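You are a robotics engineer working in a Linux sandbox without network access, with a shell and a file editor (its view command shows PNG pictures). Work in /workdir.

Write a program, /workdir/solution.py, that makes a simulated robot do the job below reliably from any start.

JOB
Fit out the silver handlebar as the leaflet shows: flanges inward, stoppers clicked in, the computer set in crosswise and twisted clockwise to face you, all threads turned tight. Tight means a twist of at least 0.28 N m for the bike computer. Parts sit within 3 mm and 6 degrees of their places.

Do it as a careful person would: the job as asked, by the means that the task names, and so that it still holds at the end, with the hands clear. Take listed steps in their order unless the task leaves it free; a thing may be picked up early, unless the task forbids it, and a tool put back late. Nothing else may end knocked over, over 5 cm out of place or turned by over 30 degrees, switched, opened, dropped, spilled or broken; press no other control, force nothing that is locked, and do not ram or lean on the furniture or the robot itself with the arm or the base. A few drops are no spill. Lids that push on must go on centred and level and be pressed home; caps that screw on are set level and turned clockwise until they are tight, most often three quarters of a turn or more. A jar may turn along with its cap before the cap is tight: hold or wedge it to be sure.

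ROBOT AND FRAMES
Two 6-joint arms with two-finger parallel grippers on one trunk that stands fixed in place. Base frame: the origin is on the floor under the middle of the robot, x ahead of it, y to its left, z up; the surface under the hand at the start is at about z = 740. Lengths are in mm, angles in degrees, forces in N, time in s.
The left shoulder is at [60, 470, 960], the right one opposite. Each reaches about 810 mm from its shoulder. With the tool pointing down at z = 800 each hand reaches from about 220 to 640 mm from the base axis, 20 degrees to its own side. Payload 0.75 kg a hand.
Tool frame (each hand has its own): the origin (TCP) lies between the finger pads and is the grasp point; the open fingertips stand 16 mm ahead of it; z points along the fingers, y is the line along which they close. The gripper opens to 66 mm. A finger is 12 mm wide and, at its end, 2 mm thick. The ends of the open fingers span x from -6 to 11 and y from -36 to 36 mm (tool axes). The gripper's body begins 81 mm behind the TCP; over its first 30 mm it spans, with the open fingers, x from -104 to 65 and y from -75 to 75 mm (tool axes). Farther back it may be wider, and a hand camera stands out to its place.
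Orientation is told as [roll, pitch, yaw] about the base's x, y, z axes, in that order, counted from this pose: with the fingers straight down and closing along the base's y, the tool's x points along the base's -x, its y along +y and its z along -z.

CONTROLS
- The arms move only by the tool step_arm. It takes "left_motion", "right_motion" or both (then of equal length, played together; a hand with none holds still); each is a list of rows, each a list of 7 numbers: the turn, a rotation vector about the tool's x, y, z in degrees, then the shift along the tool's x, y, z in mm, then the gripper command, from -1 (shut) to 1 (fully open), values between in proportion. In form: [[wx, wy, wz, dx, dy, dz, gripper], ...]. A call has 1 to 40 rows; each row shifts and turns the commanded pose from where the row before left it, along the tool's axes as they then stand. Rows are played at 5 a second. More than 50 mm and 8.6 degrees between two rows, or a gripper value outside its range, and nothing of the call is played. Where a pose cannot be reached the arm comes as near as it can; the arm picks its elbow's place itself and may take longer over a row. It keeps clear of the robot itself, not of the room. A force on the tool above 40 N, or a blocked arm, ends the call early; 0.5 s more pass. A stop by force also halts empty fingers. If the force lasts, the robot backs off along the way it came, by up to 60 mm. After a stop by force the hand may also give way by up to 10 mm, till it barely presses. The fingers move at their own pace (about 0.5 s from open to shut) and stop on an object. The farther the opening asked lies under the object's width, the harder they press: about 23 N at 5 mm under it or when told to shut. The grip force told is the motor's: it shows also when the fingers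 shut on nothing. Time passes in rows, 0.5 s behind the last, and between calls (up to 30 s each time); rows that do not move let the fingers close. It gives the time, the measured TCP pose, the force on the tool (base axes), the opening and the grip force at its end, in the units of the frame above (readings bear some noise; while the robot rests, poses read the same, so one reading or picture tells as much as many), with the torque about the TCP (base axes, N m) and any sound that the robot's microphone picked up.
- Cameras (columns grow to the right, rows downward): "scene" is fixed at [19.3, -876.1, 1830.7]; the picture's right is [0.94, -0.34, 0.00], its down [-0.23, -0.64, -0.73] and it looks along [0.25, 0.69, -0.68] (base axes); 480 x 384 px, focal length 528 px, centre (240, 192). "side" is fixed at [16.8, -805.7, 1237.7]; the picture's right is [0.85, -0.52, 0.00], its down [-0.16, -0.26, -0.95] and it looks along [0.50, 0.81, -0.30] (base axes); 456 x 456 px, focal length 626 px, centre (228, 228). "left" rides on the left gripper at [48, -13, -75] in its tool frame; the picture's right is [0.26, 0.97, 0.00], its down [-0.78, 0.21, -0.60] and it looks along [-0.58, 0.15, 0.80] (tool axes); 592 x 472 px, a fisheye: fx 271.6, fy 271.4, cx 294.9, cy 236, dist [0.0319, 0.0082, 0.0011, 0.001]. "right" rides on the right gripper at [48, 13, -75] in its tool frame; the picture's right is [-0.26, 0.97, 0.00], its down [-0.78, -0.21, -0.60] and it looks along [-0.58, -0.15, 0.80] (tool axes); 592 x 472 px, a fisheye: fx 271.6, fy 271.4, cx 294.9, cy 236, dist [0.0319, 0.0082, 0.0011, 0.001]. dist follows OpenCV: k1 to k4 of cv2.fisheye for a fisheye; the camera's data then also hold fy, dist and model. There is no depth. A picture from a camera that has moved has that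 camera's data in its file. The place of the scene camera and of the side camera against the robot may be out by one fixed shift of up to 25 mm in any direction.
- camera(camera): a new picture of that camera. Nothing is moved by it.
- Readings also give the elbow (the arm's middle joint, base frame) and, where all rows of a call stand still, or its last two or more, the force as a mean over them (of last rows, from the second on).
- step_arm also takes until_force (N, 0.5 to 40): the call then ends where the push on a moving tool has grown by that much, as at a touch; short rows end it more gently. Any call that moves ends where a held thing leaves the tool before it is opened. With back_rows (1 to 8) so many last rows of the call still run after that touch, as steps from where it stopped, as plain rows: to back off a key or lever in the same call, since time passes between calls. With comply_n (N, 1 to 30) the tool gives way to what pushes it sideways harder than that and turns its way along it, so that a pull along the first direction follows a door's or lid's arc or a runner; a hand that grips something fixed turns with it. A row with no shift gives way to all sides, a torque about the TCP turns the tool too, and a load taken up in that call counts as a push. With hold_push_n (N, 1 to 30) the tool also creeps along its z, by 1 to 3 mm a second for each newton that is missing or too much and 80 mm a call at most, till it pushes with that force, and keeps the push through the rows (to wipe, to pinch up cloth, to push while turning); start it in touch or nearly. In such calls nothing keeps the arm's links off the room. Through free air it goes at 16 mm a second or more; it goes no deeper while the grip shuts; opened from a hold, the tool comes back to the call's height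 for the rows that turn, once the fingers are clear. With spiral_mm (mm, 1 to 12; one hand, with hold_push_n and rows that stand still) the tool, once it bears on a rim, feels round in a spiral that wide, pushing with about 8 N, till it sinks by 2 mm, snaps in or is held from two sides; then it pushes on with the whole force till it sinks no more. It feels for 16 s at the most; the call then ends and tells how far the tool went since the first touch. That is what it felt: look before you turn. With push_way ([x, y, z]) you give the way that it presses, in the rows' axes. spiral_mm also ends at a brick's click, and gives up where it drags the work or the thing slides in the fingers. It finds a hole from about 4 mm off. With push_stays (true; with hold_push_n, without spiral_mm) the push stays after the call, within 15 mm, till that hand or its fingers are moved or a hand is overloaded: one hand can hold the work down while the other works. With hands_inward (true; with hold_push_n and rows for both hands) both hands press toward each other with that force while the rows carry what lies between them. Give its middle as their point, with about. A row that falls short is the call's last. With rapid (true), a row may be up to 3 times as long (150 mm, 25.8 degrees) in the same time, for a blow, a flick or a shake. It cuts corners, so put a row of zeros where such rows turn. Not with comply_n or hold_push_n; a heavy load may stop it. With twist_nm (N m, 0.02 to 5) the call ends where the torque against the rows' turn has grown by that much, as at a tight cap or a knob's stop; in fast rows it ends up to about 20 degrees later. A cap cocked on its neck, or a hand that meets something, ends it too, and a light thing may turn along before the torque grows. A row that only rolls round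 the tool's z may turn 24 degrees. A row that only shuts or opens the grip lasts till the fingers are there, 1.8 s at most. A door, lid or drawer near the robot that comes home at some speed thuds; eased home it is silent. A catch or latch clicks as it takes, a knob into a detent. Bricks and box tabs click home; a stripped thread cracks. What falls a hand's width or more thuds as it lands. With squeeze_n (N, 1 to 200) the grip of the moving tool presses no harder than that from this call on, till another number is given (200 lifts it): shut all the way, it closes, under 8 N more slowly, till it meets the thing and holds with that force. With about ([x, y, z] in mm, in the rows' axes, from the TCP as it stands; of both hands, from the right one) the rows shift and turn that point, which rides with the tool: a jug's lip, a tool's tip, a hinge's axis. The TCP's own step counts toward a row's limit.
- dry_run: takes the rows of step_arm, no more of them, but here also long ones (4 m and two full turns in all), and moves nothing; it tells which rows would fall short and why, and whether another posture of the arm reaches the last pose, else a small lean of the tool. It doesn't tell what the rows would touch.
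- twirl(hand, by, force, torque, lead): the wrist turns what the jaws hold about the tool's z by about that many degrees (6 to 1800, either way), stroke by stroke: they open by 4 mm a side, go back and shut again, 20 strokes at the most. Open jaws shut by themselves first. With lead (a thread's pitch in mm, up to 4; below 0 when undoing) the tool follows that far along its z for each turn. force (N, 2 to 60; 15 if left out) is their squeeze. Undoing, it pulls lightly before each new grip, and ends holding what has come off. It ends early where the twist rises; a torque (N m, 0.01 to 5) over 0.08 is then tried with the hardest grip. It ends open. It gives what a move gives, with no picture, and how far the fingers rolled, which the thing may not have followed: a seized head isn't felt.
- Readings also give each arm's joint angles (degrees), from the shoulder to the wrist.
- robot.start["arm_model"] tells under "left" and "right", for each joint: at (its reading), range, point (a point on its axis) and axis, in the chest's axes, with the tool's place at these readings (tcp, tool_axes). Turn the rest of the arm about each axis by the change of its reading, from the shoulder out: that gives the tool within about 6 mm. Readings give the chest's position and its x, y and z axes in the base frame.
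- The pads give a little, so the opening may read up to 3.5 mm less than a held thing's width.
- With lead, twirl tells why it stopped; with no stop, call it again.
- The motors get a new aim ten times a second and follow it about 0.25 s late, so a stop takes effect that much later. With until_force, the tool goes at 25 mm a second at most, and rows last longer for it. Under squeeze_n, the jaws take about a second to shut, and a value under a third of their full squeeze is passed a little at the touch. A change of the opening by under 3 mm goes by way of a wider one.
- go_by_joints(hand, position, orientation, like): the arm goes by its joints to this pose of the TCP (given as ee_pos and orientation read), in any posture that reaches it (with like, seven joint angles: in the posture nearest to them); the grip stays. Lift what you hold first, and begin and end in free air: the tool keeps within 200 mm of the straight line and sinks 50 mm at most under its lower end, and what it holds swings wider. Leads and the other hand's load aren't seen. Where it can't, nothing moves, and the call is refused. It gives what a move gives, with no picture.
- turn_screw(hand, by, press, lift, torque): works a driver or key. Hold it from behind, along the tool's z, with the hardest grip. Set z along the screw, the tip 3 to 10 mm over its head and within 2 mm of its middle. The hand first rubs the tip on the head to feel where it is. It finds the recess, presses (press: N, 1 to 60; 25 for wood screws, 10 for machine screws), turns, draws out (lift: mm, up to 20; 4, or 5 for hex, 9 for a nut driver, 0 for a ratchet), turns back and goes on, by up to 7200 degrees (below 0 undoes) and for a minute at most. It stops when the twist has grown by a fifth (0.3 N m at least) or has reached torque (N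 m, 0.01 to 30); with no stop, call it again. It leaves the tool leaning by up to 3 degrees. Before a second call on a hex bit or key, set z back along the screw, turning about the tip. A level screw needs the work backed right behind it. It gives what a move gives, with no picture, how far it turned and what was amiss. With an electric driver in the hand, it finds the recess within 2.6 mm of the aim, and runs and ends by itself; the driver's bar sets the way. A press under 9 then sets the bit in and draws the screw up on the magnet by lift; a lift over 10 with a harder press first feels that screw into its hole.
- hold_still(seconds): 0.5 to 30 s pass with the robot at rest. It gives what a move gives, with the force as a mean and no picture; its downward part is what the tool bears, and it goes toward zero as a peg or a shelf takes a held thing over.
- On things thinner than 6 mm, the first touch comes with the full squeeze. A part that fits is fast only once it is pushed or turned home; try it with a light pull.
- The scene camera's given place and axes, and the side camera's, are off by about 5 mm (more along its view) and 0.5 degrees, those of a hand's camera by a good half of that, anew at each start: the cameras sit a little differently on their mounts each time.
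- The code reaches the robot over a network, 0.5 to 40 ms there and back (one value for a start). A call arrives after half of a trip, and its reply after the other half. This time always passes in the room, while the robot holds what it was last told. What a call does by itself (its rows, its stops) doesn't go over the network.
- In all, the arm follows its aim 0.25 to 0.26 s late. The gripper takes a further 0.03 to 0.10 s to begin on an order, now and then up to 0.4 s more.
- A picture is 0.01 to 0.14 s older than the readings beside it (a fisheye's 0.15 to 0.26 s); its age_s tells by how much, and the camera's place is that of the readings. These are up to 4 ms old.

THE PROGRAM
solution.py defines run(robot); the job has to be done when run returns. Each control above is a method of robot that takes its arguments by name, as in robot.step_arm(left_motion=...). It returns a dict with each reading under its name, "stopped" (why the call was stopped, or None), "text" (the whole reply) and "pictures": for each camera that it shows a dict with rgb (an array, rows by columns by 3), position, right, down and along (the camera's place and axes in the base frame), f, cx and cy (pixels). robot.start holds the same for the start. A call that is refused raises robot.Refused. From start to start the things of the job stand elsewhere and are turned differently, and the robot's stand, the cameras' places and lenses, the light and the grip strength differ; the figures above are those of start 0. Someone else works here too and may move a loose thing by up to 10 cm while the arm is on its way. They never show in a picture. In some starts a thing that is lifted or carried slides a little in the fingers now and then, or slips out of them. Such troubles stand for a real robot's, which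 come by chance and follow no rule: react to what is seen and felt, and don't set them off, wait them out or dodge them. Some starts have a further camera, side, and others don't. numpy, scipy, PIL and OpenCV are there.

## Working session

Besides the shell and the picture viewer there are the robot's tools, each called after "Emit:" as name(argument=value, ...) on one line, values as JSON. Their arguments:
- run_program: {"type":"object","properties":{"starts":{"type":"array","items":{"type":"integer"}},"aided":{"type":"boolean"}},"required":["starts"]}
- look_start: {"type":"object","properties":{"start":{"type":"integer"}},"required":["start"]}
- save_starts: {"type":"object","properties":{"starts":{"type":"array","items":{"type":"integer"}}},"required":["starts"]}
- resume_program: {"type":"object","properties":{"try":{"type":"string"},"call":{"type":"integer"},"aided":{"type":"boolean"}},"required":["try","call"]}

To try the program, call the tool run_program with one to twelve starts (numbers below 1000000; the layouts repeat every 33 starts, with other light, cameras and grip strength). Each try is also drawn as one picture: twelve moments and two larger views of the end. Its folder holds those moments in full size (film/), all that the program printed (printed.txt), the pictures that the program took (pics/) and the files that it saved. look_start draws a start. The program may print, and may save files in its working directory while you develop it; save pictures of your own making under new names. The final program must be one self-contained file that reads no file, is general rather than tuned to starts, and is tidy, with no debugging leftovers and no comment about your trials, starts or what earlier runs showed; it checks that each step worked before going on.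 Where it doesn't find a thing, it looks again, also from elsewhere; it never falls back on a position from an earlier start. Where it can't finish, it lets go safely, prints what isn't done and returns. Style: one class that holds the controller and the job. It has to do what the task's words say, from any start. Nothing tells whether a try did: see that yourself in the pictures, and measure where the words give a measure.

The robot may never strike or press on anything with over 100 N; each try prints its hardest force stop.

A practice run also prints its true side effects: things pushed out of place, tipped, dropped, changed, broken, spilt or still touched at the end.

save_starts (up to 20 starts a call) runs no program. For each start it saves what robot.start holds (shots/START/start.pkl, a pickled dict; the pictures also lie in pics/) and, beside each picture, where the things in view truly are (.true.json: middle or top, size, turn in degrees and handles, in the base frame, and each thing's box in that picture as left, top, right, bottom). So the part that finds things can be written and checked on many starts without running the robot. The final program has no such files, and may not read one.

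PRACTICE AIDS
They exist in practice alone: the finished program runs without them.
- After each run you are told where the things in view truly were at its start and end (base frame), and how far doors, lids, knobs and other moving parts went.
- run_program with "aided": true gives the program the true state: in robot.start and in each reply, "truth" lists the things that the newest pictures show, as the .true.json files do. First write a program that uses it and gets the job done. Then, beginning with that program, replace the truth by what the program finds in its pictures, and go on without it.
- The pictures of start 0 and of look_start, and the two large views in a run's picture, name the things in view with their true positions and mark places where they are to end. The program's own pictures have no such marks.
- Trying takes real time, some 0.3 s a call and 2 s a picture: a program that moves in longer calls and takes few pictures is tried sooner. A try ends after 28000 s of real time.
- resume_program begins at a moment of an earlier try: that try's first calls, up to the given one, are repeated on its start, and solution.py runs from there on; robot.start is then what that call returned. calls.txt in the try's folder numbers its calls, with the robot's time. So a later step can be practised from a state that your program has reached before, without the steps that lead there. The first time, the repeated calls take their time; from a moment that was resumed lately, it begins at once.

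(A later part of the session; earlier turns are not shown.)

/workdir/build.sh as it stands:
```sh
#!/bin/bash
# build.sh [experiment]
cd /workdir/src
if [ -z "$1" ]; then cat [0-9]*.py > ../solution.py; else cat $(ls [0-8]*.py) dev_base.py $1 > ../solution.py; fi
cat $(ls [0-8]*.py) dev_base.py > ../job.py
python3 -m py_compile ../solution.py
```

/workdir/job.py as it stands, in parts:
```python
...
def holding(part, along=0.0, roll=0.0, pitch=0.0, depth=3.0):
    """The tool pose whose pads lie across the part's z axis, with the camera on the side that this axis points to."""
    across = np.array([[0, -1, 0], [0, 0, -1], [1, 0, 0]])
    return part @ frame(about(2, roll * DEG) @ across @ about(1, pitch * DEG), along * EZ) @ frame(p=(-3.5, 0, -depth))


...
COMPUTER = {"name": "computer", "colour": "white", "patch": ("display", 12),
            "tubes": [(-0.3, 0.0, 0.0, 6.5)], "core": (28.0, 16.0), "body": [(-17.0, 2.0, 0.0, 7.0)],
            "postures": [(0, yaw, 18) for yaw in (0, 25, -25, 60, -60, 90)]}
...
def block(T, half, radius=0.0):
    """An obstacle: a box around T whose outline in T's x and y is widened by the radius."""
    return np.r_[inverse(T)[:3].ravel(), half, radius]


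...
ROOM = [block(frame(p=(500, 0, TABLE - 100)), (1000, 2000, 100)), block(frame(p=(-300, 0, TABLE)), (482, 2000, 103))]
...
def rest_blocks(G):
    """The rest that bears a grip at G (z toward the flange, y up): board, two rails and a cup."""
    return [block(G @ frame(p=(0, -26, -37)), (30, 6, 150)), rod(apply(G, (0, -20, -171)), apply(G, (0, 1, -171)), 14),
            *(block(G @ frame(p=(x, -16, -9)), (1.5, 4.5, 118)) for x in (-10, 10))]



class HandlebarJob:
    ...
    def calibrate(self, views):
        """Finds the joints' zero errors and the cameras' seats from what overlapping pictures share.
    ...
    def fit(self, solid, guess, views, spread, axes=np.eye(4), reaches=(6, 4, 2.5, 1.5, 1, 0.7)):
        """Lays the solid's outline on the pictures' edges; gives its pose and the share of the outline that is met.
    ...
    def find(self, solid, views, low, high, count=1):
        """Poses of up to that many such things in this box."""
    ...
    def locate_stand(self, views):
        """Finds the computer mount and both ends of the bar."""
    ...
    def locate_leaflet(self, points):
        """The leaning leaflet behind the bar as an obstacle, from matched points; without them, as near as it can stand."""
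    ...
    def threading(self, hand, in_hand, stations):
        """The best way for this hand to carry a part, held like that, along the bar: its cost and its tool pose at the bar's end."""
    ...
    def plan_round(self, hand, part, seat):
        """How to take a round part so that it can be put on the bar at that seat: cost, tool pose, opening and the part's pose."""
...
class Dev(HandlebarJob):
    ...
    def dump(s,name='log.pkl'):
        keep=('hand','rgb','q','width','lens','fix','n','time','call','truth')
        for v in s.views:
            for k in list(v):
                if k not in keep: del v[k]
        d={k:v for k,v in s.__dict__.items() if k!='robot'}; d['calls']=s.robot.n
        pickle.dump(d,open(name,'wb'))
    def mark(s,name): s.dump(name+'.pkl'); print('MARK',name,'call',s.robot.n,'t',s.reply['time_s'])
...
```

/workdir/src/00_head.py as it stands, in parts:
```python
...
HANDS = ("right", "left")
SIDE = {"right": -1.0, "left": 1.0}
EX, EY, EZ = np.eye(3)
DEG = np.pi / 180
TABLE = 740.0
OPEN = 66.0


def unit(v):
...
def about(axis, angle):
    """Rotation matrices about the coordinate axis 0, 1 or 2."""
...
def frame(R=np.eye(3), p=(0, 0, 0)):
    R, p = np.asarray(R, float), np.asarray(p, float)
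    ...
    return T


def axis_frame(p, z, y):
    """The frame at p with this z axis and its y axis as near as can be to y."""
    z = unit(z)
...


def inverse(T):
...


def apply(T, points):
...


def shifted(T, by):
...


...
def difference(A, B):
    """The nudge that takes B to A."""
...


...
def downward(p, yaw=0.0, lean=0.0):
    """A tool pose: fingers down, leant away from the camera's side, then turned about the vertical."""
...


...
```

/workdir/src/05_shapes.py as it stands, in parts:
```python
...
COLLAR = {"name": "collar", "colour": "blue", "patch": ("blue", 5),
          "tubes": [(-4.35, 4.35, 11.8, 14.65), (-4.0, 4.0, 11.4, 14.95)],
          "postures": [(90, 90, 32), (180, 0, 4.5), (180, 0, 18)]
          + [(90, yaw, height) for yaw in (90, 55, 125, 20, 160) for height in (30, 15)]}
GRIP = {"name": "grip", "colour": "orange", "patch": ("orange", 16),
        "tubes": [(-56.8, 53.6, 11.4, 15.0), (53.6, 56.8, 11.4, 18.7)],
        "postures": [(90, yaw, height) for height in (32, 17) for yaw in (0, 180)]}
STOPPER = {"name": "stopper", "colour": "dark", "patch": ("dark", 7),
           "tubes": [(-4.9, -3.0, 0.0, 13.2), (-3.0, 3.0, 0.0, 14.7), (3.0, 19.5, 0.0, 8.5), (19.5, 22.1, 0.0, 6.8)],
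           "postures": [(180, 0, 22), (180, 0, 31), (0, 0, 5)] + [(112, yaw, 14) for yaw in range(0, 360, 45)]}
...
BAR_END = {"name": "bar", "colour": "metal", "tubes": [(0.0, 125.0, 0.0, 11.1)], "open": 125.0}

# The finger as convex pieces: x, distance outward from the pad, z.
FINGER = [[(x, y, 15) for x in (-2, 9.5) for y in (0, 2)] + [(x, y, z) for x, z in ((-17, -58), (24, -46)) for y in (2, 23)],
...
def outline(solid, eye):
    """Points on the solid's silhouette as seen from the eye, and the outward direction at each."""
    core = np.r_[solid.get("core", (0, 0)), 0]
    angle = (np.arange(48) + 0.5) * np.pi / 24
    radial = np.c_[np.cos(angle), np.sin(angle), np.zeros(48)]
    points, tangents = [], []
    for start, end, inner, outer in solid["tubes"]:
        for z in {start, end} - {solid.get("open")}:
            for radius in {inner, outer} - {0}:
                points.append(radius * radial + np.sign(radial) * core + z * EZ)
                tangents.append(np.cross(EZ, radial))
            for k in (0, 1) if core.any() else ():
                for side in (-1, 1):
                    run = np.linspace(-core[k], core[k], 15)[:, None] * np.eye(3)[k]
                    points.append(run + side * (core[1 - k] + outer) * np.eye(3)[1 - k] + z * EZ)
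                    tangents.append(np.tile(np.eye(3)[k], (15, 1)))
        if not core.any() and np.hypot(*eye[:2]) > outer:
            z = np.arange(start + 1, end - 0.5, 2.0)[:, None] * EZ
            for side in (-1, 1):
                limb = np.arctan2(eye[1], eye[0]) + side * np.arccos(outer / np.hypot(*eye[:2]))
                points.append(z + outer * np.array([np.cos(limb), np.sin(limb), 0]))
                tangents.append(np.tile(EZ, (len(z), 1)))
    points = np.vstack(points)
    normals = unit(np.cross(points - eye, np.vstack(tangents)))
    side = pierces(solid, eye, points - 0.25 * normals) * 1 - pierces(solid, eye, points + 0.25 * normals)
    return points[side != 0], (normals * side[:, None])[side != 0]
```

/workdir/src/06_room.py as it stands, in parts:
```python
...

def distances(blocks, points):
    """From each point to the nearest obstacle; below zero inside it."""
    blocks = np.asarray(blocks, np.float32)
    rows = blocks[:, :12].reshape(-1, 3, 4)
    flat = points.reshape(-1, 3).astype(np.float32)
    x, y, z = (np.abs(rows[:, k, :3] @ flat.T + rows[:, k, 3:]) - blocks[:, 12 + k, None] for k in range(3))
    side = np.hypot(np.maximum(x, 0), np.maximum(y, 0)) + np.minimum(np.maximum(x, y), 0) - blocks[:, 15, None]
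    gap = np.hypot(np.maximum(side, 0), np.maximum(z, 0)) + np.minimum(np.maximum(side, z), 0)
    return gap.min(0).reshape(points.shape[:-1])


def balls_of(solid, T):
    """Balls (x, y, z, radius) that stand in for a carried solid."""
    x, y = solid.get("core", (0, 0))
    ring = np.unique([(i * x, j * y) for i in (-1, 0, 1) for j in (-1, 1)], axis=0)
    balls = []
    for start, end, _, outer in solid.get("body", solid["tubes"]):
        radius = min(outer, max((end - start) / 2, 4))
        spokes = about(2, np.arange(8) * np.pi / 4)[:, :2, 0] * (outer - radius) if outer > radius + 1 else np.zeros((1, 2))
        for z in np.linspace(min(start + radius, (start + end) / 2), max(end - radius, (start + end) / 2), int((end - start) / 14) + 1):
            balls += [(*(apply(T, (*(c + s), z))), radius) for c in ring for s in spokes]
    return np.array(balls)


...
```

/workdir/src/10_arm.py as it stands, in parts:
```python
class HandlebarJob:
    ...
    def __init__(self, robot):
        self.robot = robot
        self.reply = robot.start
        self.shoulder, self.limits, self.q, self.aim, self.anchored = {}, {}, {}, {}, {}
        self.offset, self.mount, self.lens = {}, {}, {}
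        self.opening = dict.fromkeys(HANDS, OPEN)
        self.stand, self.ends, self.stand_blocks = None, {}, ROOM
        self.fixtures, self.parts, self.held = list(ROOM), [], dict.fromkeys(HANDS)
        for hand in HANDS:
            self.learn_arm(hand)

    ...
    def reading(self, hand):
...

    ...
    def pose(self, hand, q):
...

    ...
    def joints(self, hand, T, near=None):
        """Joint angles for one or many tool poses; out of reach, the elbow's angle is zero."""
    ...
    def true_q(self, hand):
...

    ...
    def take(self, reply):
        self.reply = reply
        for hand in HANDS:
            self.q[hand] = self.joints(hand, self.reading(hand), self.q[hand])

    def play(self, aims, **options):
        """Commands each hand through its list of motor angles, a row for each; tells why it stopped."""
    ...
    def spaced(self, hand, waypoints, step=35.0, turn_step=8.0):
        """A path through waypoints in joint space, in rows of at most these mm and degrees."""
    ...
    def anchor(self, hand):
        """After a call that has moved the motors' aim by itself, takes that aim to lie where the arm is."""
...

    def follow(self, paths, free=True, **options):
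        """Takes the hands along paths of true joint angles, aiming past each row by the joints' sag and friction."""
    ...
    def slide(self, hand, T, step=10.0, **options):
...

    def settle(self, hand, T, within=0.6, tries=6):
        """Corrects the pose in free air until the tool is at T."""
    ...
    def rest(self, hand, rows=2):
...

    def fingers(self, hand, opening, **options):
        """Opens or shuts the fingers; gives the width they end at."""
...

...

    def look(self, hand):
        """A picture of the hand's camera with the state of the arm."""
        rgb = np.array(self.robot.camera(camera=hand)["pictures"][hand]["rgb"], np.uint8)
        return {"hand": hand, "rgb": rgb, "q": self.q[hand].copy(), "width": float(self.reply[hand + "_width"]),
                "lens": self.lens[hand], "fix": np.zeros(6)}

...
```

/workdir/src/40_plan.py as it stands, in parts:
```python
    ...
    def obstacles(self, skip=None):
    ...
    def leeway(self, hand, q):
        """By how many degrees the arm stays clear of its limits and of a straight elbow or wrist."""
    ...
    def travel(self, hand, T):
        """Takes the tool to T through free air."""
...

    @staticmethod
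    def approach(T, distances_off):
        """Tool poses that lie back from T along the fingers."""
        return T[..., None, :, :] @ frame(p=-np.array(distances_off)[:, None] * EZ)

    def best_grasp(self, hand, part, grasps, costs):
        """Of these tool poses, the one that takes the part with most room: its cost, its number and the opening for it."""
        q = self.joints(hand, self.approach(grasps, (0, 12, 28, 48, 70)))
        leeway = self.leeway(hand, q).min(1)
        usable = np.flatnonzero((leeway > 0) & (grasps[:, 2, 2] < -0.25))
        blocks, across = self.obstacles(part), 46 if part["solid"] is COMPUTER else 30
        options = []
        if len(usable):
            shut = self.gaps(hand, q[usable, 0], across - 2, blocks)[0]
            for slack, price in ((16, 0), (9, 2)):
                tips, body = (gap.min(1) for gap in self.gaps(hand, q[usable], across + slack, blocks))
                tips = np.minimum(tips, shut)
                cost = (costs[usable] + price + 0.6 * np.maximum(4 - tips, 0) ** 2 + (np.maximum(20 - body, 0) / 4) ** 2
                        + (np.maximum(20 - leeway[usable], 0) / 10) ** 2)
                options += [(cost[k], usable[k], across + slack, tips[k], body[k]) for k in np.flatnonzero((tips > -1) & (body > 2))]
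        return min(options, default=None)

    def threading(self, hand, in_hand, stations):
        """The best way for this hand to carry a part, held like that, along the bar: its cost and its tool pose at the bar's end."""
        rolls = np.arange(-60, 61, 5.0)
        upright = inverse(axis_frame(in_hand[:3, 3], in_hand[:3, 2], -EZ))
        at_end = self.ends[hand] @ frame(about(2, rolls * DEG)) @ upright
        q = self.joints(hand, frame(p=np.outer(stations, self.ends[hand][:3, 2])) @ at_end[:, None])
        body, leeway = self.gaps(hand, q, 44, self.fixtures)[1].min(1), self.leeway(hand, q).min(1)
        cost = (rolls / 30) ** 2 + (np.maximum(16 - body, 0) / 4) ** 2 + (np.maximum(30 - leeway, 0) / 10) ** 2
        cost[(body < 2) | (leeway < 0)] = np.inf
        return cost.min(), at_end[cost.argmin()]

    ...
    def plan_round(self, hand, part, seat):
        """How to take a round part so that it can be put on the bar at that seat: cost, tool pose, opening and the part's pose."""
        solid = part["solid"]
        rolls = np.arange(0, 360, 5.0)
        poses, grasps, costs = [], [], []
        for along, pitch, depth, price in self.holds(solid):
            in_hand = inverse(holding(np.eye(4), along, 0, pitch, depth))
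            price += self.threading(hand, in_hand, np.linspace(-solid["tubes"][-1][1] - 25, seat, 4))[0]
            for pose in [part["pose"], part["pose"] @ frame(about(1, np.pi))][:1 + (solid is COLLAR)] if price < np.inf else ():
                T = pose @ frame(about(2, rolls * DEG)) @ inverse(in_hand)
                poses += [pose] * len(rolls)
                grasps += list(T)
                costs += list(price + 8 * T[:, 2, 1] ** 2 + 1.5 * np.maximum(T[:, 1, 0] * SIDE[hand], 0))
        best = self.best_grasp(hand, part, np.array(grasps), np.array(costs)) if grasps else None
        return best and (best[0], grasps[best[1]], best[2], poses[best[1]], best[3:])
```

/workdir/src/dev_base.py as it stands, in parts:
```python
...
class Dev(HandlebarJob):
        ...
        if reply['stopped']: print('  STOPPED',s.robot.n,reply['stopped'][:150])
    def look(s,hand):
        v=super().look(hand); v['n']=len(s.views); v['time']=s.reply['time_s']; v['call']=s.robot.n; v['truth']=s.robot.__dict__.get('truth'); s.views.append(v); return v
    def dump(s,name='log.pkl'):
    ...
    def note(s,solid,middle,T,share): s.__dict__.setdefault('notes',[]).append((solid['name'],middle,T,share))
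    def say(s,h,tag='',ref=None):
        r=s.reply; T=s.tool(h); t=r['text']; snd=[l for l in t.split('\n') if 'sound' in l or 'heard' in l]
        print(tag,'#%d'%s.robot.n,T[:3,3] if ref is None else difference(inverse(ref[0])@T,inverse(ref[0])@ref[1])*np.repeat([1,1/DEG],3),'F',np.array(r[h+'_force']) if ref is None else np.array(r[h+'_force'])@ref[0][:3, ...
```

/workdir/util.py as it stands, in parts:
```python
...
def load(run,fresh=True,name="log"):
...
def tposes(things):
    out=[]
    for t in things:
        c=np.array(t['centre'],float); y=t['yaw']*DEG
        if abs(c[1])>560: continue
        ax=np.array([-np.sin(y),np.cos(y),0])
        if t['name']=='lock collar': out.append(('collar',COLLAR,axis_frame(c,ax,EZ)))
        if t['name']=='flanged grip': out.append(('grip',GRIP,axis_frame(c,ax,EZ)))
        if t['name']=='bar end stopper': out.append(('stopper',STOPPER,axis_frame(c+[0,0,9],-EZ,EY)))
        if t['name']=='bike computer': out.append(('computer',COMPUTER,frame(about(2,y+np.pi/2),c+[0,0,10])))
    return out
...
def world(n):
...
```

```bash
kill -- -$(cat /tmp/bash_jobs.1000/b320d65dbb55/pid); cd /workdir; python3 - <<'E'
s=open('src/06_room.py').read()
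a=s.index('def distances'); b=s.index('def balls_of')
s=s[:a]+'''def distances(blocks, points):
    """From each point to the nearest obstacle; below zero inside it."""
    blocks = np.asarray(blocks, np.float32)
    flat = points.reshape(-1, 3).astype(np.float32)
    gaps = []
    for some in np.array_split(flat, len(flat) // 400 + 1):
        x, y, z = (np.abs(blocks[:, 4 * k:4 * k + 3] @ some.T + blocks[:, 4 * k + 3, None]) - blocks[:, 12 + k, None] for k in range(3))
        side = np.sqrt(np.maximum(x, 0) ** 2 + np.maximum(y, 0) ** 2) + np.minimum(np.maximum(x, y), 0) - blocks[:, 15, None]
        gaps.append((np.sqrt(np.maximum(side, 0) ** 2 + np.maximum(z, 0) ** 2) + np.minimum(np.maximum(side, z), 0)).min(0))
    return np.concatenate(gaps).reshape(points.shape[:-1])


'''+s[b:]
open('src/06_room.py','w').write(s)
s=open('src/40_plan.py').read()
a=s.index('        usable = np.flatnonzero((leeway'); b=s.index('    def threading')
s=s[:a]+'''        costs = costs + (np.maximum(20 - leeway, 0) / 10) ** 2
        queue = [k for k in np.argsort(costs) if leeway[k] > 0 and grasps[k, 2, 2] < -0.25]
        blocks, across = np.array(self.obstacles(part)), 46 if part["solid"] is COMPUTER else 30
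        best = (np.inf, None, None)
        while queue and costs[queue[0]] < best[0]:
            some, queue = np.array(queue[:40]), queue[40:]
            tips, body = self.gaps(hand, q[some, 0], across - 2, blocks)
            some, shut = some[(tips > -1) & (body > 2)], tips[(tips > -1) & (body > 2)]
            for slack, price in ((16, 0), (9, 2)) if len(some) else ():
                tips, body = (gap.min(1) for gap in self.gaps(hand, q[some], across + slack, blocks))
                tips = np.minimum(tips, shut)
                cost = costs[some] + price + 0.6 * np.maximum(4 - tips, 0) ** 2 + (np.maximum(20 - body, 0) / 4) ** 2
                best = min([best] + [(cost[k], some[k], across + slack, tips[k], body[k]) for k in np.flatnonzero((tips > -1) & (body > 2))])
        return best if best[0] < np.inf else None

'''+s[b:]
s=s.replace("rolls = np.arange(-60, 61, 5.0)","rolls = np.arange(-48, 49, 8.0)").replace("-solid[\"tubes\"][-1][1] - 25, seat, 4)","-solid[\"tubes\"][-1][1] - 25, seat, 3)")
open('src/40_plan.py','w').write(s)
E
./build.sh e5.py; timeout 500 python3 -u t9.py
```

```text
0 5:r14,p28,t2,b18 3:r14,p0,t3,b21 2:r9,p12,t4,b18 0:r0,p45,t18,b31 1:r0,p27,t4,b33 3:r0,p0,t5,b42 1:r0,p12,t4,b40 0:r0,p44,t18,b24 1s
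1 1:r0,p12,t4,b26 1:r0,p0,t5,b42 1:r0,p28,t4,b36 0:r0,p45,t18,b26 1:r0,p27,t4,b37 7:r14,p0,t3,b15 7:r19,p0,t2,b20 NONE 1s
2 0:r0,p28,t4,b19 1:r0,p0,t5,b39 0:r0,p28,t4,b28 0:r0,p45,t18,b20 2:r9,p28,t4,b36 3:r4,p0,t3,b20 5:r9,p28,t4,b18 0:r0,p59,t18,b23 1s
3 1:r0,p27,t4,b18 1:r0,p0,t5,b42 1:r0,p12,t4,b20 3:r13,p28,t3,b25 0:r0,p28,t4,b37 4:r4,p0,t3,b18 1:r4,p28,t4,b19 0:r0,p45,t18,b37 1s
4 0:r0,p28,t4,b19 1:r0,p0,t5,b39 0:r0,p28,t4,b28 0:r0,p45,t18,b19 1:r0,p28,t4,b27 3:r0,p0,t5,b25 1:r0,p28,t3,b33 1:r0,p45,t10,b20 1s
5 1:r0,p28,t4,b19 1:r0,p0,t5,b42 2:r0,p28,t4,b36 0:r0,p45,t18,b37 0:r0,p28,t4,b37 3:r0,p0,t5,b34 0:r0,p28,t4,b27 0:r0,p45,t18,b20 1s
6 3:r14,p0,t3,b23 6:r14,p-20,t2,b20 13:r19,p12,t1,b11 1:r0,p59,t18,b20 1:r0,p27,t3,b33 3:r0,p0,t5,b42 1:r0,p27,t4,b36 0:r0,p45,t18,b20 1s
7 1:r0,p0,t4,b21 1:r4,p0,t3,b24 1:r0,p27,t4,b20 0:r0,p44,t18,b20 4:r0,p44,t5,b20 4:r9,p0,t5,b23 1:r0,p0,t4,b27 0:r0,p59,t18,b44 1s
8 10:r19,p0,t2,b12 13:r24,p0,t1,b17 3:r4,p45,t4,b18 0:r0,p45,t18,b37 1:r4,p28,t4,b37 3:r0,p0,t5,b42 1:r0,p27,t4,b36 0:r0,p45,t12,b20 1s
9 1:r0,p28,t4,b19 1:r0,p0,t5,b38 0:r0,p28,t4,b28 0:r0,p45,t18,b20 2:r0,p28,t3,b18 2:r0,p0,t5,b42 1:r0,p28,t4,b36 0:r0,p45,t18,b31 1s
10 1:r0,p12,t4,b26 1:r0,p0,t5,b42 1:r0,p28,t3,b25 0:r0,p45,t18,b20 1:r0,p28,t4,b37 8:r19,p0,t2,b21 17:r24,p0,t1,b10 0:r0,p45,t9,b19 1s
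11 1:r0,p27,t4,b19 1:r0,p0,t5,b37 1:r4,p0,t4,b23 0:r0,p45,t18,b37 1:r0,p28,t4,b37 4:r0,p19,t4,b38 1:r0,p28,t4,b36 0:r0,p45,t18,b20 1s
12 1:r0,p28,t3,b19 1:r0,p0,t5,b42 0:r0,p28,t4,b36 0:r0,p45,t18,b20 1:r0,p27,t4,b37 4:r9,p0,t5,b20 4:r14,p12,t3,b22 0:r0,p45,t18,b31 1s
13 1:r0,p0,t4,b30 1:r0,p0,t5,b42 1:r0,p27,t4,b36 0:r0,p59,t18,b21 2:r0,p27,t4,b19 3:r0,p0,t5,b27 1:r0,p12,t4,b32 0:r0,p45,t18,b21 1s
14 1:r0,p28,t4,b19 1:r0,p0,t5,b42 1:r0,p28,t3,b36 0:r0,p45,t6,b23 0:r0,p27,t4,b37 32:r24,p20,t-1,b7 13:r24,p0,t1,b17 0:r0,p45,t18,b37 1s
15 1:r0,p12,t4,b26 1:r0,p0,t5,b37 1:r0,p28,t4,b36 0:r0,p45,t18,b22 1:r0,p27,t4,b37 3:r0,p0,t5,b21 1:r4,p0,t4,b19 1:r0,p45,t18,b21 1s
16 21:r29,p0,t-1,b15 20:r24,p0,t1,b9 3:r4,p45,t4,b20 0:r0,p45,t18,b37 0:r0,p28,t4,b37 3:r0,p0,t5,b42 1:r0,p28,t4,b36 0:r0,p45,t18,b20 1s
17 15:r24,p12,t0,b26 4:r4,p0,t3,b19 1:r0,p0,t5,b37 2:r0,p45,t9,b17 1:r0,p27,t4,b37 3:r0,p0,t5,b28 0:r0,p27,t4,b35 0:r0,p59,t18,b25 1s
18 1:r0,p28,t4,b19 1:r0,p0,t5,b39 0:r0,p28,t4,b27 0:r0,p45,t16,b18 1:r0,p27,t4,b37 3:r0,p0,t5,b42 1:r0,p27,t3,b36 0:r0,p45,t18,b24 1s
19 1:r0,p28,t4,b19 1:r0,p0,t5,b38 0:r0,p28,t4,b30 0:r0,p45,t18,b20 4:r4,p45,t5,b20 20:r29,p0,t-1,b15 20:r24,p0,t1,b9 0:r0,p45,t18,b30 1s
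20 1:r0,p28,t4,b19 1:r0,p0,t5,b38 0:r0,p28,t4,b28 0:r0,p45,t18,b20 0:r0,p28,t4,b28 3:r0,p0,t5,b42 0:r0,p28,t4,b36 0:r0,p45,t18,b21 1s
21 1:r0,p12,t4,b26 1:r0,p0,t5,b42 1:r0,p27,t4,b36 2:r0,p59,t8,b31 1:r4,p28,t4,b22 23:r29,p0,t-1,b15 19:r29,p0,t-1,b17 12:r0,p28,t9,b9 1s
22 1:r0,p27,t3,b18 1:r0,p0,t5,b42 2:r0,p0,t4,b18 0:r0,p45,t18,b29 2:r4,p28,t5,b38 5:r14,p0,t3,b23 15:r19,p12,t2,b11 0:r0,p45,t18,b24 1s
23 2:r9,p12,t4,b19 2:r9,p0,t5,b18 2:r9,p0,t5,b22 0:r0,p59,t18,b21 1:r0,p28,t3,b37 7:r9,p19,t4,b19 2:r0,p28,t4,b36 0:r0,p45,t9,b20 1s
24 1:r0,p28,t3,b19 1:r0,p0,t5,b42 1:r0,p28,t4,b36 0:r0,p45,t18,b22 1:r4,p27,t3,b36 18:r29,p0,t-1,b18 33:r29,p0,t-0,b4 1:r0,p44,t18,b37 1s
25 14:r24,p0,t0,b15 22:r24,p0,t1,b7 3:r9,p45,t3,b20 1:r0,p44,t8,b21 1:r0,p28,t3,b37 3:r0,p0,t5,b42 1:r0,p28,t4,b36 0:r0,p44,t18,b20 1s
26 22:r29,p0,t-1,b13 31:r29,p0,t-1,b6 32:r29,p0,t-1,b6 0:r0,p45,t18,b23 0:r0,p28,t4,b23 15:r19,p0,t2,b12 9:r19,p0,t2,b13 0:r0,p45,t18,b37 1s
27 9:r19,p0,t2,b13 9:r19,p0,t2,b13 2:r0,p45,t4,b29 0:r0,p45,t18,b21 1:r4,p28,t3,b33 18:r24,p0,t1,b17 6:r14,p27,t2,b17 0:r0,p59,t18,b22 1s
28 1:r0,p12,t4,b26 1:r0,p0,t5,b42 1:r0,p27,t3,b34 1:r0,p45,t18,b20 1:r4,p28,t5,b22 3:r0,p0,t5,b39 1:r0,p0,t5,b42 2:r0,p45,t7,b15 1s
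29 24:r29,p0,t-1,b10 16:r19,p0,t2,b10 1:r4,p28,t4,b22 0:r0,p59,t18,b44 0:r0,p27,t4,b37 3:r0,p0,t5,b42 1:r0,p27,t4,b36 0:r0,p45,t18,b20 1s
30 19:r29,p0,t-0,b13 20:r14,p40,t2,b8 1:r0,p27,t3,b36 1:r0,p59,t18,b19 1:r0,p27,t4,b37 3:r0,p0,t5,b42 1:r0,p12,t4,b40 1:r0,p45,t9,b17 1s
31 0:r0,p28,t4,b19 1:r0,p0,t5,b39 0:r0,p28,t4,b28 0:r0,p45,t18,b31 1:r0,p27,t4,b37 16:r24,p0,t1,b12 25:r29,p0,t-1,b10 0:r0,p45,t18,b28 1s
32 1:r0,p27,t4,b19 1:r0,p0,t5,b42 1:r0,p27,t3,b36 0:r0,p45,t18,b20 0:r0,p28,t4,b28 11:r19,p0,t2,b13 8:r19,p0,t2,b15 0:r0,p45,t18,b27 1s
```

```bash
cd /workdir; python3 - <<'E'
s=open('src/40_plan.py').read()
s=s.replace('''    def best_grasp(''','''    @staticmethod
    def crowding(tips, body):
        """The cost of passing with only so much room round the fingertips and round the arm."""
        cost = 0.6 * np.maximum(4 - tips, 0) ** 2 + (np.maximum(20 - body, 0) / 4) ** 2
        return np.where((tips > -1) & (body > 2), cost, np.inf)

    def best_grasp(''')
s=s.replace('''            some, shut = some[(tips > -1) & (body > 2)], tips[(tips > -1) & (body > 2)]
''','''            possible = self.crowding(tips, body) < np.inf
            some, shut = some[possible], tips[possible]
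''')
s=s.replace('''                tips = np.minimum(tips, shut)
                cost = costs[some] + price + 0.6 * np.maximum(4 - tips, 0) ** 2 + (np.maximum(20 - body, 0) / 4) ** 2
                best = min([best] + [(cost[k], some[k], across + slack, tips[k], body[k]) for k in np.flatnonzero((tips > -1) & (body > 2))])
''','''                cost = costs[some] + price + self.crowding(np.minimum(tips, shut), body)
                if cost.min() < best[0]:
                    best = (cost.min(), some[cost.argmin()], across + slack)
''')
s=s.replace('''        body, leeway = self.gaps(hand, q, 44, self.fixtures)[1].min(1), self.leeway(hand, q).min(1)
        cost = (rolls / 30) ** 2 + (np.maximum(16 - body, 0) / 4) ** 2 + (np.maximum(30 - leeway, 0) / 10) ** 2
        cost[(body < 2) | (leeway < 0)] = np.inf
''','''        tips, body = (gap.min(1) for gap in self.gaps(hand, q, RELEASE, self.fixtures))
        leeway = self.leeway(hand, q).min(1)
        cost = (rolls / 30) ** 2 + self.crowding(tips, body + 4) + (np.maximum(30 - leeway, 0) / 10) ** 2
        cost[leeway < 0] = np.inf
''')
s=s.replace("return best and (best[0], grasps[best[1]], best[2], poses[best[1]], best[3:])","return best and {\"cost\": best[0], \"hand\": hand, \"part\": part, \"pose\": poses[best[1]], \"tool\": grasps[best[1]], \"opening\": best[2]}")
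s=s.replace("at that seat: cost, tool pose, opening and the part's pose.","at that seat.")
open('src/40_plan.py','w').write(s)
s=open('src/00_head.py').read()
s=s.replace("OPEN = 66.0\n","OPEN = 66.0\nRELEASE = 43.0\n")
open('src/00_head.py','w').write(s)
s=open('src/10_arm.py').read()
s=s.replace('''            self.q[hand] = self.joints(hand, self.reading(hand), self.q[hand])
''','''            self.q[hand] = self.joints(hand, self.reading(hand), self.q[hand])
        self.heard += "".join(line for line in reply["text"].splitlines() if "heard" in line)
''')
s=s.replace("        self.reply = robot.start\n","        self.reply, self.heard = robot.start, \"\"\n")
s=s.replace('''        """A picture of the hand's camera with the state of the arm."""
''','''        """A picture of the hand's camera, taken at rest, with the state of the arm."""
        if not rested:
            self.rest(hand, 1)
''').replace("def look(self, hand):","def look(self, hand, rested=False):")
open('src/10_arm.py','w').write(s)
s=open('src/dev_base.py').read()
s=s.replace("def look(s,hand):\n        v=super().look(hand)","def look(s,hand,rested=False):\n        v=super().look(hand,rested)")
open('src/dev_base.py','w').write(s)
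E
cat > src/45_survey.py <<'E'

    # ------------------------------------------------------------------ surveying the table

    def move_both(self, position, yaw, lean):
        """Takes both hands to mirrored poses high over the table."""
        goals = {hand: self.joints(hand, downward(np.multiply(position, (1, SIDE[hand], 1)), -SIDE[hand] * yaw, lean)) for hand in HANDS}
        if self.follow({hand: self.spaced(hand, [self.true_q(hand), goals[hand]], 30, 7) for hand in HANDS}):
            raise RuntimeError("a hand was stopped while looking round")

    def survey(self, shift=(0, 0, 0)):
        """Pictures of the whole table from both hands."""
        self.opening = dict.fromkeys(HANDS, OPEN)
        views = []
        for position, yaw, lean in SURVEY:
            self.move_both(np.add(position, shift), yaw, lean)
            self.play({hand: [self.aim[hand]] for hand in HANDS})
            views += [self.look(hand, rested=True) for hand in HANDS]
        self.move_both(*PARKED)
        return views

    def park(self, hand):
        position, yaw, lean = PARKED
        self.travel(hand, downward(np.multiply(position, (1, SIDE[hand], 1)), -SIDE[hand] * yaw, lean))

    def get_bearings(self):
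        """Calibrates the arms and finds the stand, the leaflet and the parts."""
        views, seats = [], dict(self.mount)
        for shift in ((0, 0, 0), (-25, -30, 30), (-10, 35, 50)):
            views = views[-20:] + self.survey(shift)
            self.mount = dict(seats)
            agreeing, points = self.calibrate(views)
            if agreeing > 100 and self.locate_stand(views):
                break
        else:
            raise RuntimeError("the handlebar was not found")
        neighbours = [block(self.stand @ frame(p=(0, side * (off + 400), -140)), (600, 400, height))
                      for side in (-1, 1) for off, height in ((520, 55), (640, 200))]
        self.fixed = ROOM + self.stand_blocks + [self.locate_leaflet(points)] + neighbours
        self.take_stock(views)

    def take_stock(self, views):
        """Finds the parts that still lie on the table."""
        y = self.stand[1, 3]
        self.parts = [part for part in self.parts if part.get("fitted")]
        for solid, count in ((GRIP, 2), (COLLAR, 4), (STOPPER, 2), (COMPUTER, 1)):
            count -= sum(part["solid"] is solid for part in self.parts)
            found = self.find(solid, views, (195, y - 520, TABLE + 8), (660, y + 520, TABLE + 42), count) if count else []
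            self.parts += [{"solid": solid, "pose": T} for T in found]
        for T in (part["pose"] for part in self.parts if part["solid"] is GRIP and 26 < part["pose"][2, 3] - TABLE < 40):
            T = axis_frame(T[:3, 3], T[:3, 2] * (1, 1, 0), EZ)
            self.rests = [old for old in self.rests if np.linalg.norm(old[:3, 3] - T[:3, 3]) > 150] + [T]
        self.fixtures = self.fixed + [b for T in self.rests for b in rest_blocks(T)]
E
cat > src/50_pick.py <<'E'

    # ------------------------------------------------------------------ picking up

    def refit(self, part, views):
        """Measures a lying part anew; tells whether it is still about where it was."""
        solid, best = part["solid"], (None, 0.0)
        for reaches in ((4, 2.5, 1.5, 1, 0.7), (10, 7, 5, 3, 2, 1, 0.7)):
            best = max(best, self.fit(solid, part["pose"], views, (6, 6, 3, 2, 2, 10), reaches=reaches), key=lambda fit: fit[1])
            if best[1] > 0.7:
                break
        self.note(solid, part["pose"][:3, 3], *best)
        if best[1] > 0.5:
            part["pose"] = best[0]
        return best[1] > 0.5

    def pick(self, plan):
        """Takes the part as planned, looking at it twice on the way in, and draws it clear."""
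        hand, part = plan["hand"], plan["part"]
        name, part["pose"] = part["solid"]["name"], plan["pose"]
        in_hand, views = inverse(plan["tool"]) @ part["pose"], []
        self.opening[hand] = plan["opening"]
        self.travel(hand, self.approach(plan["tool"], [70])[0])
        for off in (24, 0):
            views.append(self.look(hand))
            if not self.refit(part, views):
                raise LookupError(f"the {name} is not where it was")
            T = part["pose"] @ inverse(in_hand)
            if self.slide(hand, self.approach(T, [off])[0], 10 if off else 5):
                raise RuntimeError(f"the {hand} hand was stopped on its way to the {name}")
        self.settle(hand, T, 1.0, 3)
        self.tell(hand, "at", T)
        width = self.fingers(hand, 0)
        if abs(width - part["solid"]["across"] + 2) > 4.5:
            self.fingers(hand, plan["opening"])
            self.slide(hand, self.approach(T, [70])[0])
            raise LookupError(f"the fingers did not close on the {name}")
        part["in_hand"] = shifted(inverse(self.tool(hand)) @ part["pose"], np.zeros(3))
        part["in_hand"][1, 3] = 0
        part["pose"], self.held[hand] = None, part
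        raised = shifted(self.tool(hand), 7 * EZ)
        self.slide(hand, raised, 5)
        self.slide(hand, self.approach(raised, [55])[0])

    def check_hold(self, hand, view):
        """Measures how the part lies in the fingers."""
        part, tool = self.held[hand], self.pose(hand, view["q"] + self.offset[hand])
        best = (None, 0.0)
        for x, z, angle in ((0, 0, 0), (0, 6, 0), (6, 0, 0), (-6, 0, 0), (0, -6, 0), (0, 0, 15), (0, 0, -15), (0, 4, 30), (0, 4, -30)):
            guess = tool @ frame(about(1, angle * DEG), (x, 0, z)) @ part["in_hand"]
            best = max(best, self.fit(part["solid"], guess, [view], (4, 0.7, 4, 3, 10, 3), tool, (4, 2.5, 1.5, 1, 0.7)), key=lambda fit: fit[1])
            if best[1] > 0.6:
                break
        self.note(part["solid"], apply(tool, part["in_hand"][:3, 3]), *best)
        if best[1] > 0.35:
            part["in_hand"] = inverse(tool) @ best[0]
        return best[1] > 0.35
E
python3 - <<'E'
s=open('/workdir/src/05_shapes.py').read()
for n,a in (('collar',30),('grip',30),('stopper',30),('computer',46)): s=s.replace('{"name": "%s", '%n,'{"name": "%s", "across": %d, '%(n,a))
open('/workdir/src/05_shapes.py','w').write(s)
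s=open('/workdir/src/40_plan.py').read()
s=s.replace('46 if part["solid"] is COMPUTER else 30','part["solid"]["across"]')
open('/workdir/src/40_plan.py','w').write(s)
s=open('/workdir/src/00_head.py').read()
s=s.replace("RELEASE = 43.0\n",'''RELEASE = 43.0

# Poses of the left hand, which the right one mirrors: position, yaw and lean.
SURVEY = [((330, 300, 1040), 0, 0), ((400, 170, 990), 0, -15), ((420, 200, 1000), 60, 0), ((430, 400, 950), 90, 0),
          ((430, 420, 930), 90, 30), ((330, 380, 900), 30, 10), ((330, 200, 940), 0, 25), ((320, 230, 930), -60, 0),
          ((380, 250, 980), -100, -15), ((280, 160, 960), 0, -10)]
PARKED = ((300, 490, 1040), 0, 0)
''')
open('/workdir/src/00_head.py','w').write(s)
s=open('/workdir/src/10_arm.py').read()
s=s.replace("self.fixtures, self.parts, self.held = list(ROOM), [], dict.fromkeys(HANDS)","self.fixed, self.fixtures, self.rests = ROOM, ROOM, []\n        self.parts, self.held = [], dict.fromkeys(HANDS)")
open('/workdir/src/10_arm.py','w').write(s)
s=open('/workdir/src/dev_base.py').read()
s=s.replace("    def say(s","""    def tell(s,h,tag,T=None):
        print(' ',tag,'#%d'%s.robot.n,s.tool(h)[:3,3] if T is None else difference(s.tool(h),T)*np.repeat([1,1/DEG],3),'F',s.reply[h+'_force'],'w',s.reply[h+'_width'])
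    def say(s""")
open('/workdir/src/dev_base.py','w').write(s)
E
./build.sh e5.py; cat > t9.py <<'E'
from util import *
worst={}
for n in range(33):
    j=world(n); st=pickle.load(open(f'shots/{n}/start.pkl','rb')); out=[]
    for h in HANDS:
        j.reply=st; q=[j.joints(h,j.reading(h))]+[j.joints(h,downward(np.multiply(p,(1,SIDE[h],1)),-SIDE[h]*y,l)) for p,y,l in SURVEY+[PARKED]]
        for k in range(len(q)-1):
            r=np.minimum(*j.gaps(h,np.array(j.spaced(h,q[k:k+2],10,3)),66,j.obstacles())).min(); worst[k]=min(worst.get(k,(999,)),(round(float(r)),n,h))
print(worst)
E
python3 t9.py
```

```text
{0: (150, 10, 'right'), 1: (85, 13, 'right'), 2: (86, 13, 'right'), 3: (58, 13, 'right'), 4: (35, 13, 'right'), 5: (33, 13, 'right'), 6: (95, 13, 'right'), 7: (94, 13, 'right'), 8: (97, 13, 'left'), 9: (98, 13, 'right'), 10: (136, 13, 'right')}
```

```bash
cd /workdir; python3 - <<'E'
s=open('/workdir/src/05_shapes.py').read()
s=s.replace('''    return points[side != 0], (normals''','''    if "shaft" in solid:
        rays = (points - eye)[:, :2]
        nearest = -(rays @ eye[:2]) / (rays ** 2).sum(1)
        side *= (nearest > 1) | (np.linalg.norm(eye[:2] + nearest[:, None] * rays, axis=1) > solid["shaft"])
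    return points[side != 0], (normals''')
s=s.replace('''# The finger as convex''','''# What goes on each end of the bar, in order, and how far in from the end it is seated.
SEATS = (("inner collar", COLLAR, 128.7), ("grip", GRIP, 67.5), ("outer collar", COLLAR, 6.2), ("stopper", STOPPER, -3.0))

# The finger as convex''')
open('/workdir/src/05_shapes.py','w').write(s)
s=open('/workdir/src/50_pick.py').read()
s=s.replace('''shifted(inverse(self.tool(hand)) @ part["pose"], np.zeros(3))''','''inverse(self.tool(hand)) @ part["pose"]''')
open('/workdir/src/50_pick.py','w').write(s)
E
cat > src/55_bar.py <<'E'

    # ------------------------------------------------------------------ fitting out the bar

    def on_bar(self, hand, s):
        return self.ends[hand] @ frame(p=s * EZ)

    def station(self, hand, T):
        """How far in from the bar's end T lies."""
        return (inverse(self.ends[hand]) @ T)[2, 3]

    def sight_end(self, hand):
        """Measures the bar's end closely, with the camera of the hand that will work on it."""
        self.opening[hand], views = OPEN, []
        for roll in (-15, 30, 5):
            self.travel(hand, self.approach(holding(self.ends[hand], 5, SIDE[hand] * roll, 15), [40])[0])
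            views.append(self.look(hand))
        T, share = self.fit(BAR_END, self.ends[hand], views, (4, 4, 4, 0.5, 0.7, 0.1), self.ends[hand])
        self.note(BAR_END, self.ends[hand][:3, 3], T, share)
        if share > 0.4:
            self.ends[hand] = axis_frame(T[:3, 3], T[:3, 2], EZ)

    def measure_on_bar(self, hand, solid, view, guesses):
        """The pose of a part on the bar as this view shows it, or None."""
        shape = dict(solid, shaft=11.1, tubes=solid["tubes"][:2])
        fits = [self.fit(shape, self.on_bar(hand, s), [view], (1.5, 1.5, 5, 0.7, 0.7, 0.1), self.ends[hand], (4, 2.5, 1.5, 1, 0.7))
                for s in guesses]
        T, share = max(fits, key=lambda fit: fit[1])
        self.note(shape, self.on_bar(hand, guesses[0])[:3, 3], T, share)
        return T if share > 0.4 else None

    def thread(self, hand, seat):
        """Carries the held part to the bar's end and feels it on."""
        part, axis = self.held[hand], self.ends[hand][:3, 2]
        front = part["solid"]["tubes"][-1][1]
        for spiral in (4, 6, 9):
            cost, T = self.threading(hand, part["in_hand"], np.linspace(-front - 25, seat, 3))
            if cost == np.inf:
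                break
            self.travel(hand, shifted(T, (-front - 20) * axis))
            aim = T @ part["in_hand"]
            self.check_hold(hand, self.look(hand))
            T = shifted(aim @ inverse(part["in_hand"]), (-front - 5) * axis)
            self.slide(hand, T, 4)
            self.settle(hand, T, 0.8, 2)
            self.tell(hand, "pre", T)
            self.look(hand)
            self.play({hand: [self.aim[hand]] * 3}, hold_push_n=6, spiral_mm=spiral, push_way=[float(v) for v in part["in_hand"][:3, 2]])
            self.anchor(hand)
            self.tell(hand, "spiral", T)
            if self.station(hand, self.tool(hand) @ part["in_hand"]) > min(8 - front, seat - 3):
                return True
            self.slide(hand, shifted(self.tool(hand), -18 * axis), 5, free=False)
        return False

    def push_home(self, hand, seat):
        """Slides the held part along the bar until it bears, and lets it go; gives the station that the arm felt."""
        part, axis = self.held[hand], self.ends[hand][:3, 2]
        start = self.tool(hand)
        begin = self.station(hand, start @ part["in_hand"])
        for beyond in (14, 30):
            self.slide(hand, shifted(start, (seat + beyond - begin) * axis), 7, free=False)
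            reached = self.station(hand, self.tool(hand) @ part["in_hand"])
            self.tell(hand, "home %.1f" % (reached - seat), shifted(start, (seat - begin) * axis))
            if reached > seat - 1 and (part["solid"] is not STOPPER or "snap" in self.heard):
                break
        self.slide(hand, shifted(self.tool(hand), -0.5 * axis), free=False)
        self.held[hand] = None
        self.fingers(hand, RELEASE)
        part["fitted"], part["pose"] = True, self.on_bar(hand, min(reached, seat))
        self.slide(hand, self.approach(self.tool(hand), [40])[0])
        return reached
E
cat > src/e6.py <<'E'
def run(robot):
    j=Dev(robot)
    try: body(j)
    finally: j.dump()
def body(j):
    j.get_bearings(); j.mark('cal'); print([p['solid']['name'][:3] for p in j.parts])
    for h in HANDS:
        j.sight_end(h); print(h,j.notes[-1][2][:3,3]-j.notes[-1][1],j.notes[-1][3])
        for name,solid,seat in SEATS:
            free=sorted([p for p in j.parts if p['solid'] is solid and not p.get('fitted')],key=lambda p:-SIDE[h]*p['pose'][1,3])
            if name=='inner collar': free=sorted(free[:2],key=lambda p:-p['pose'][1,3])
            plan=j.plan_round(h,free[0],seat); part=free[0]; k=len(j.notes); j.heard=''
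            print(h,name,'cost %.1f'%plan['cost'],plan['opening'],(inverse(plan['tool'])@plan['pose'])[:3,2:].T.ravel())
            j.pick(plan)
            assert j.thread(h,seat)
            s=j.push_home(h,seat)
            T=j.measure_on_bar(h,solid,j.look(h),[seat,min(s,seat)-6])
            print('  gap',None if T is None else (inverse(j.on_bar(h,seat))@T)[:3,3],j.heard,[(np.round(n[2][:3,3]-n[1],1).tolist(),round(float(n[3]),2)) for n in j.notes[k:]])
        j.park(h)
    j.mark('bar')
E
./build.sh e6.py
```

```text
(no output)
```

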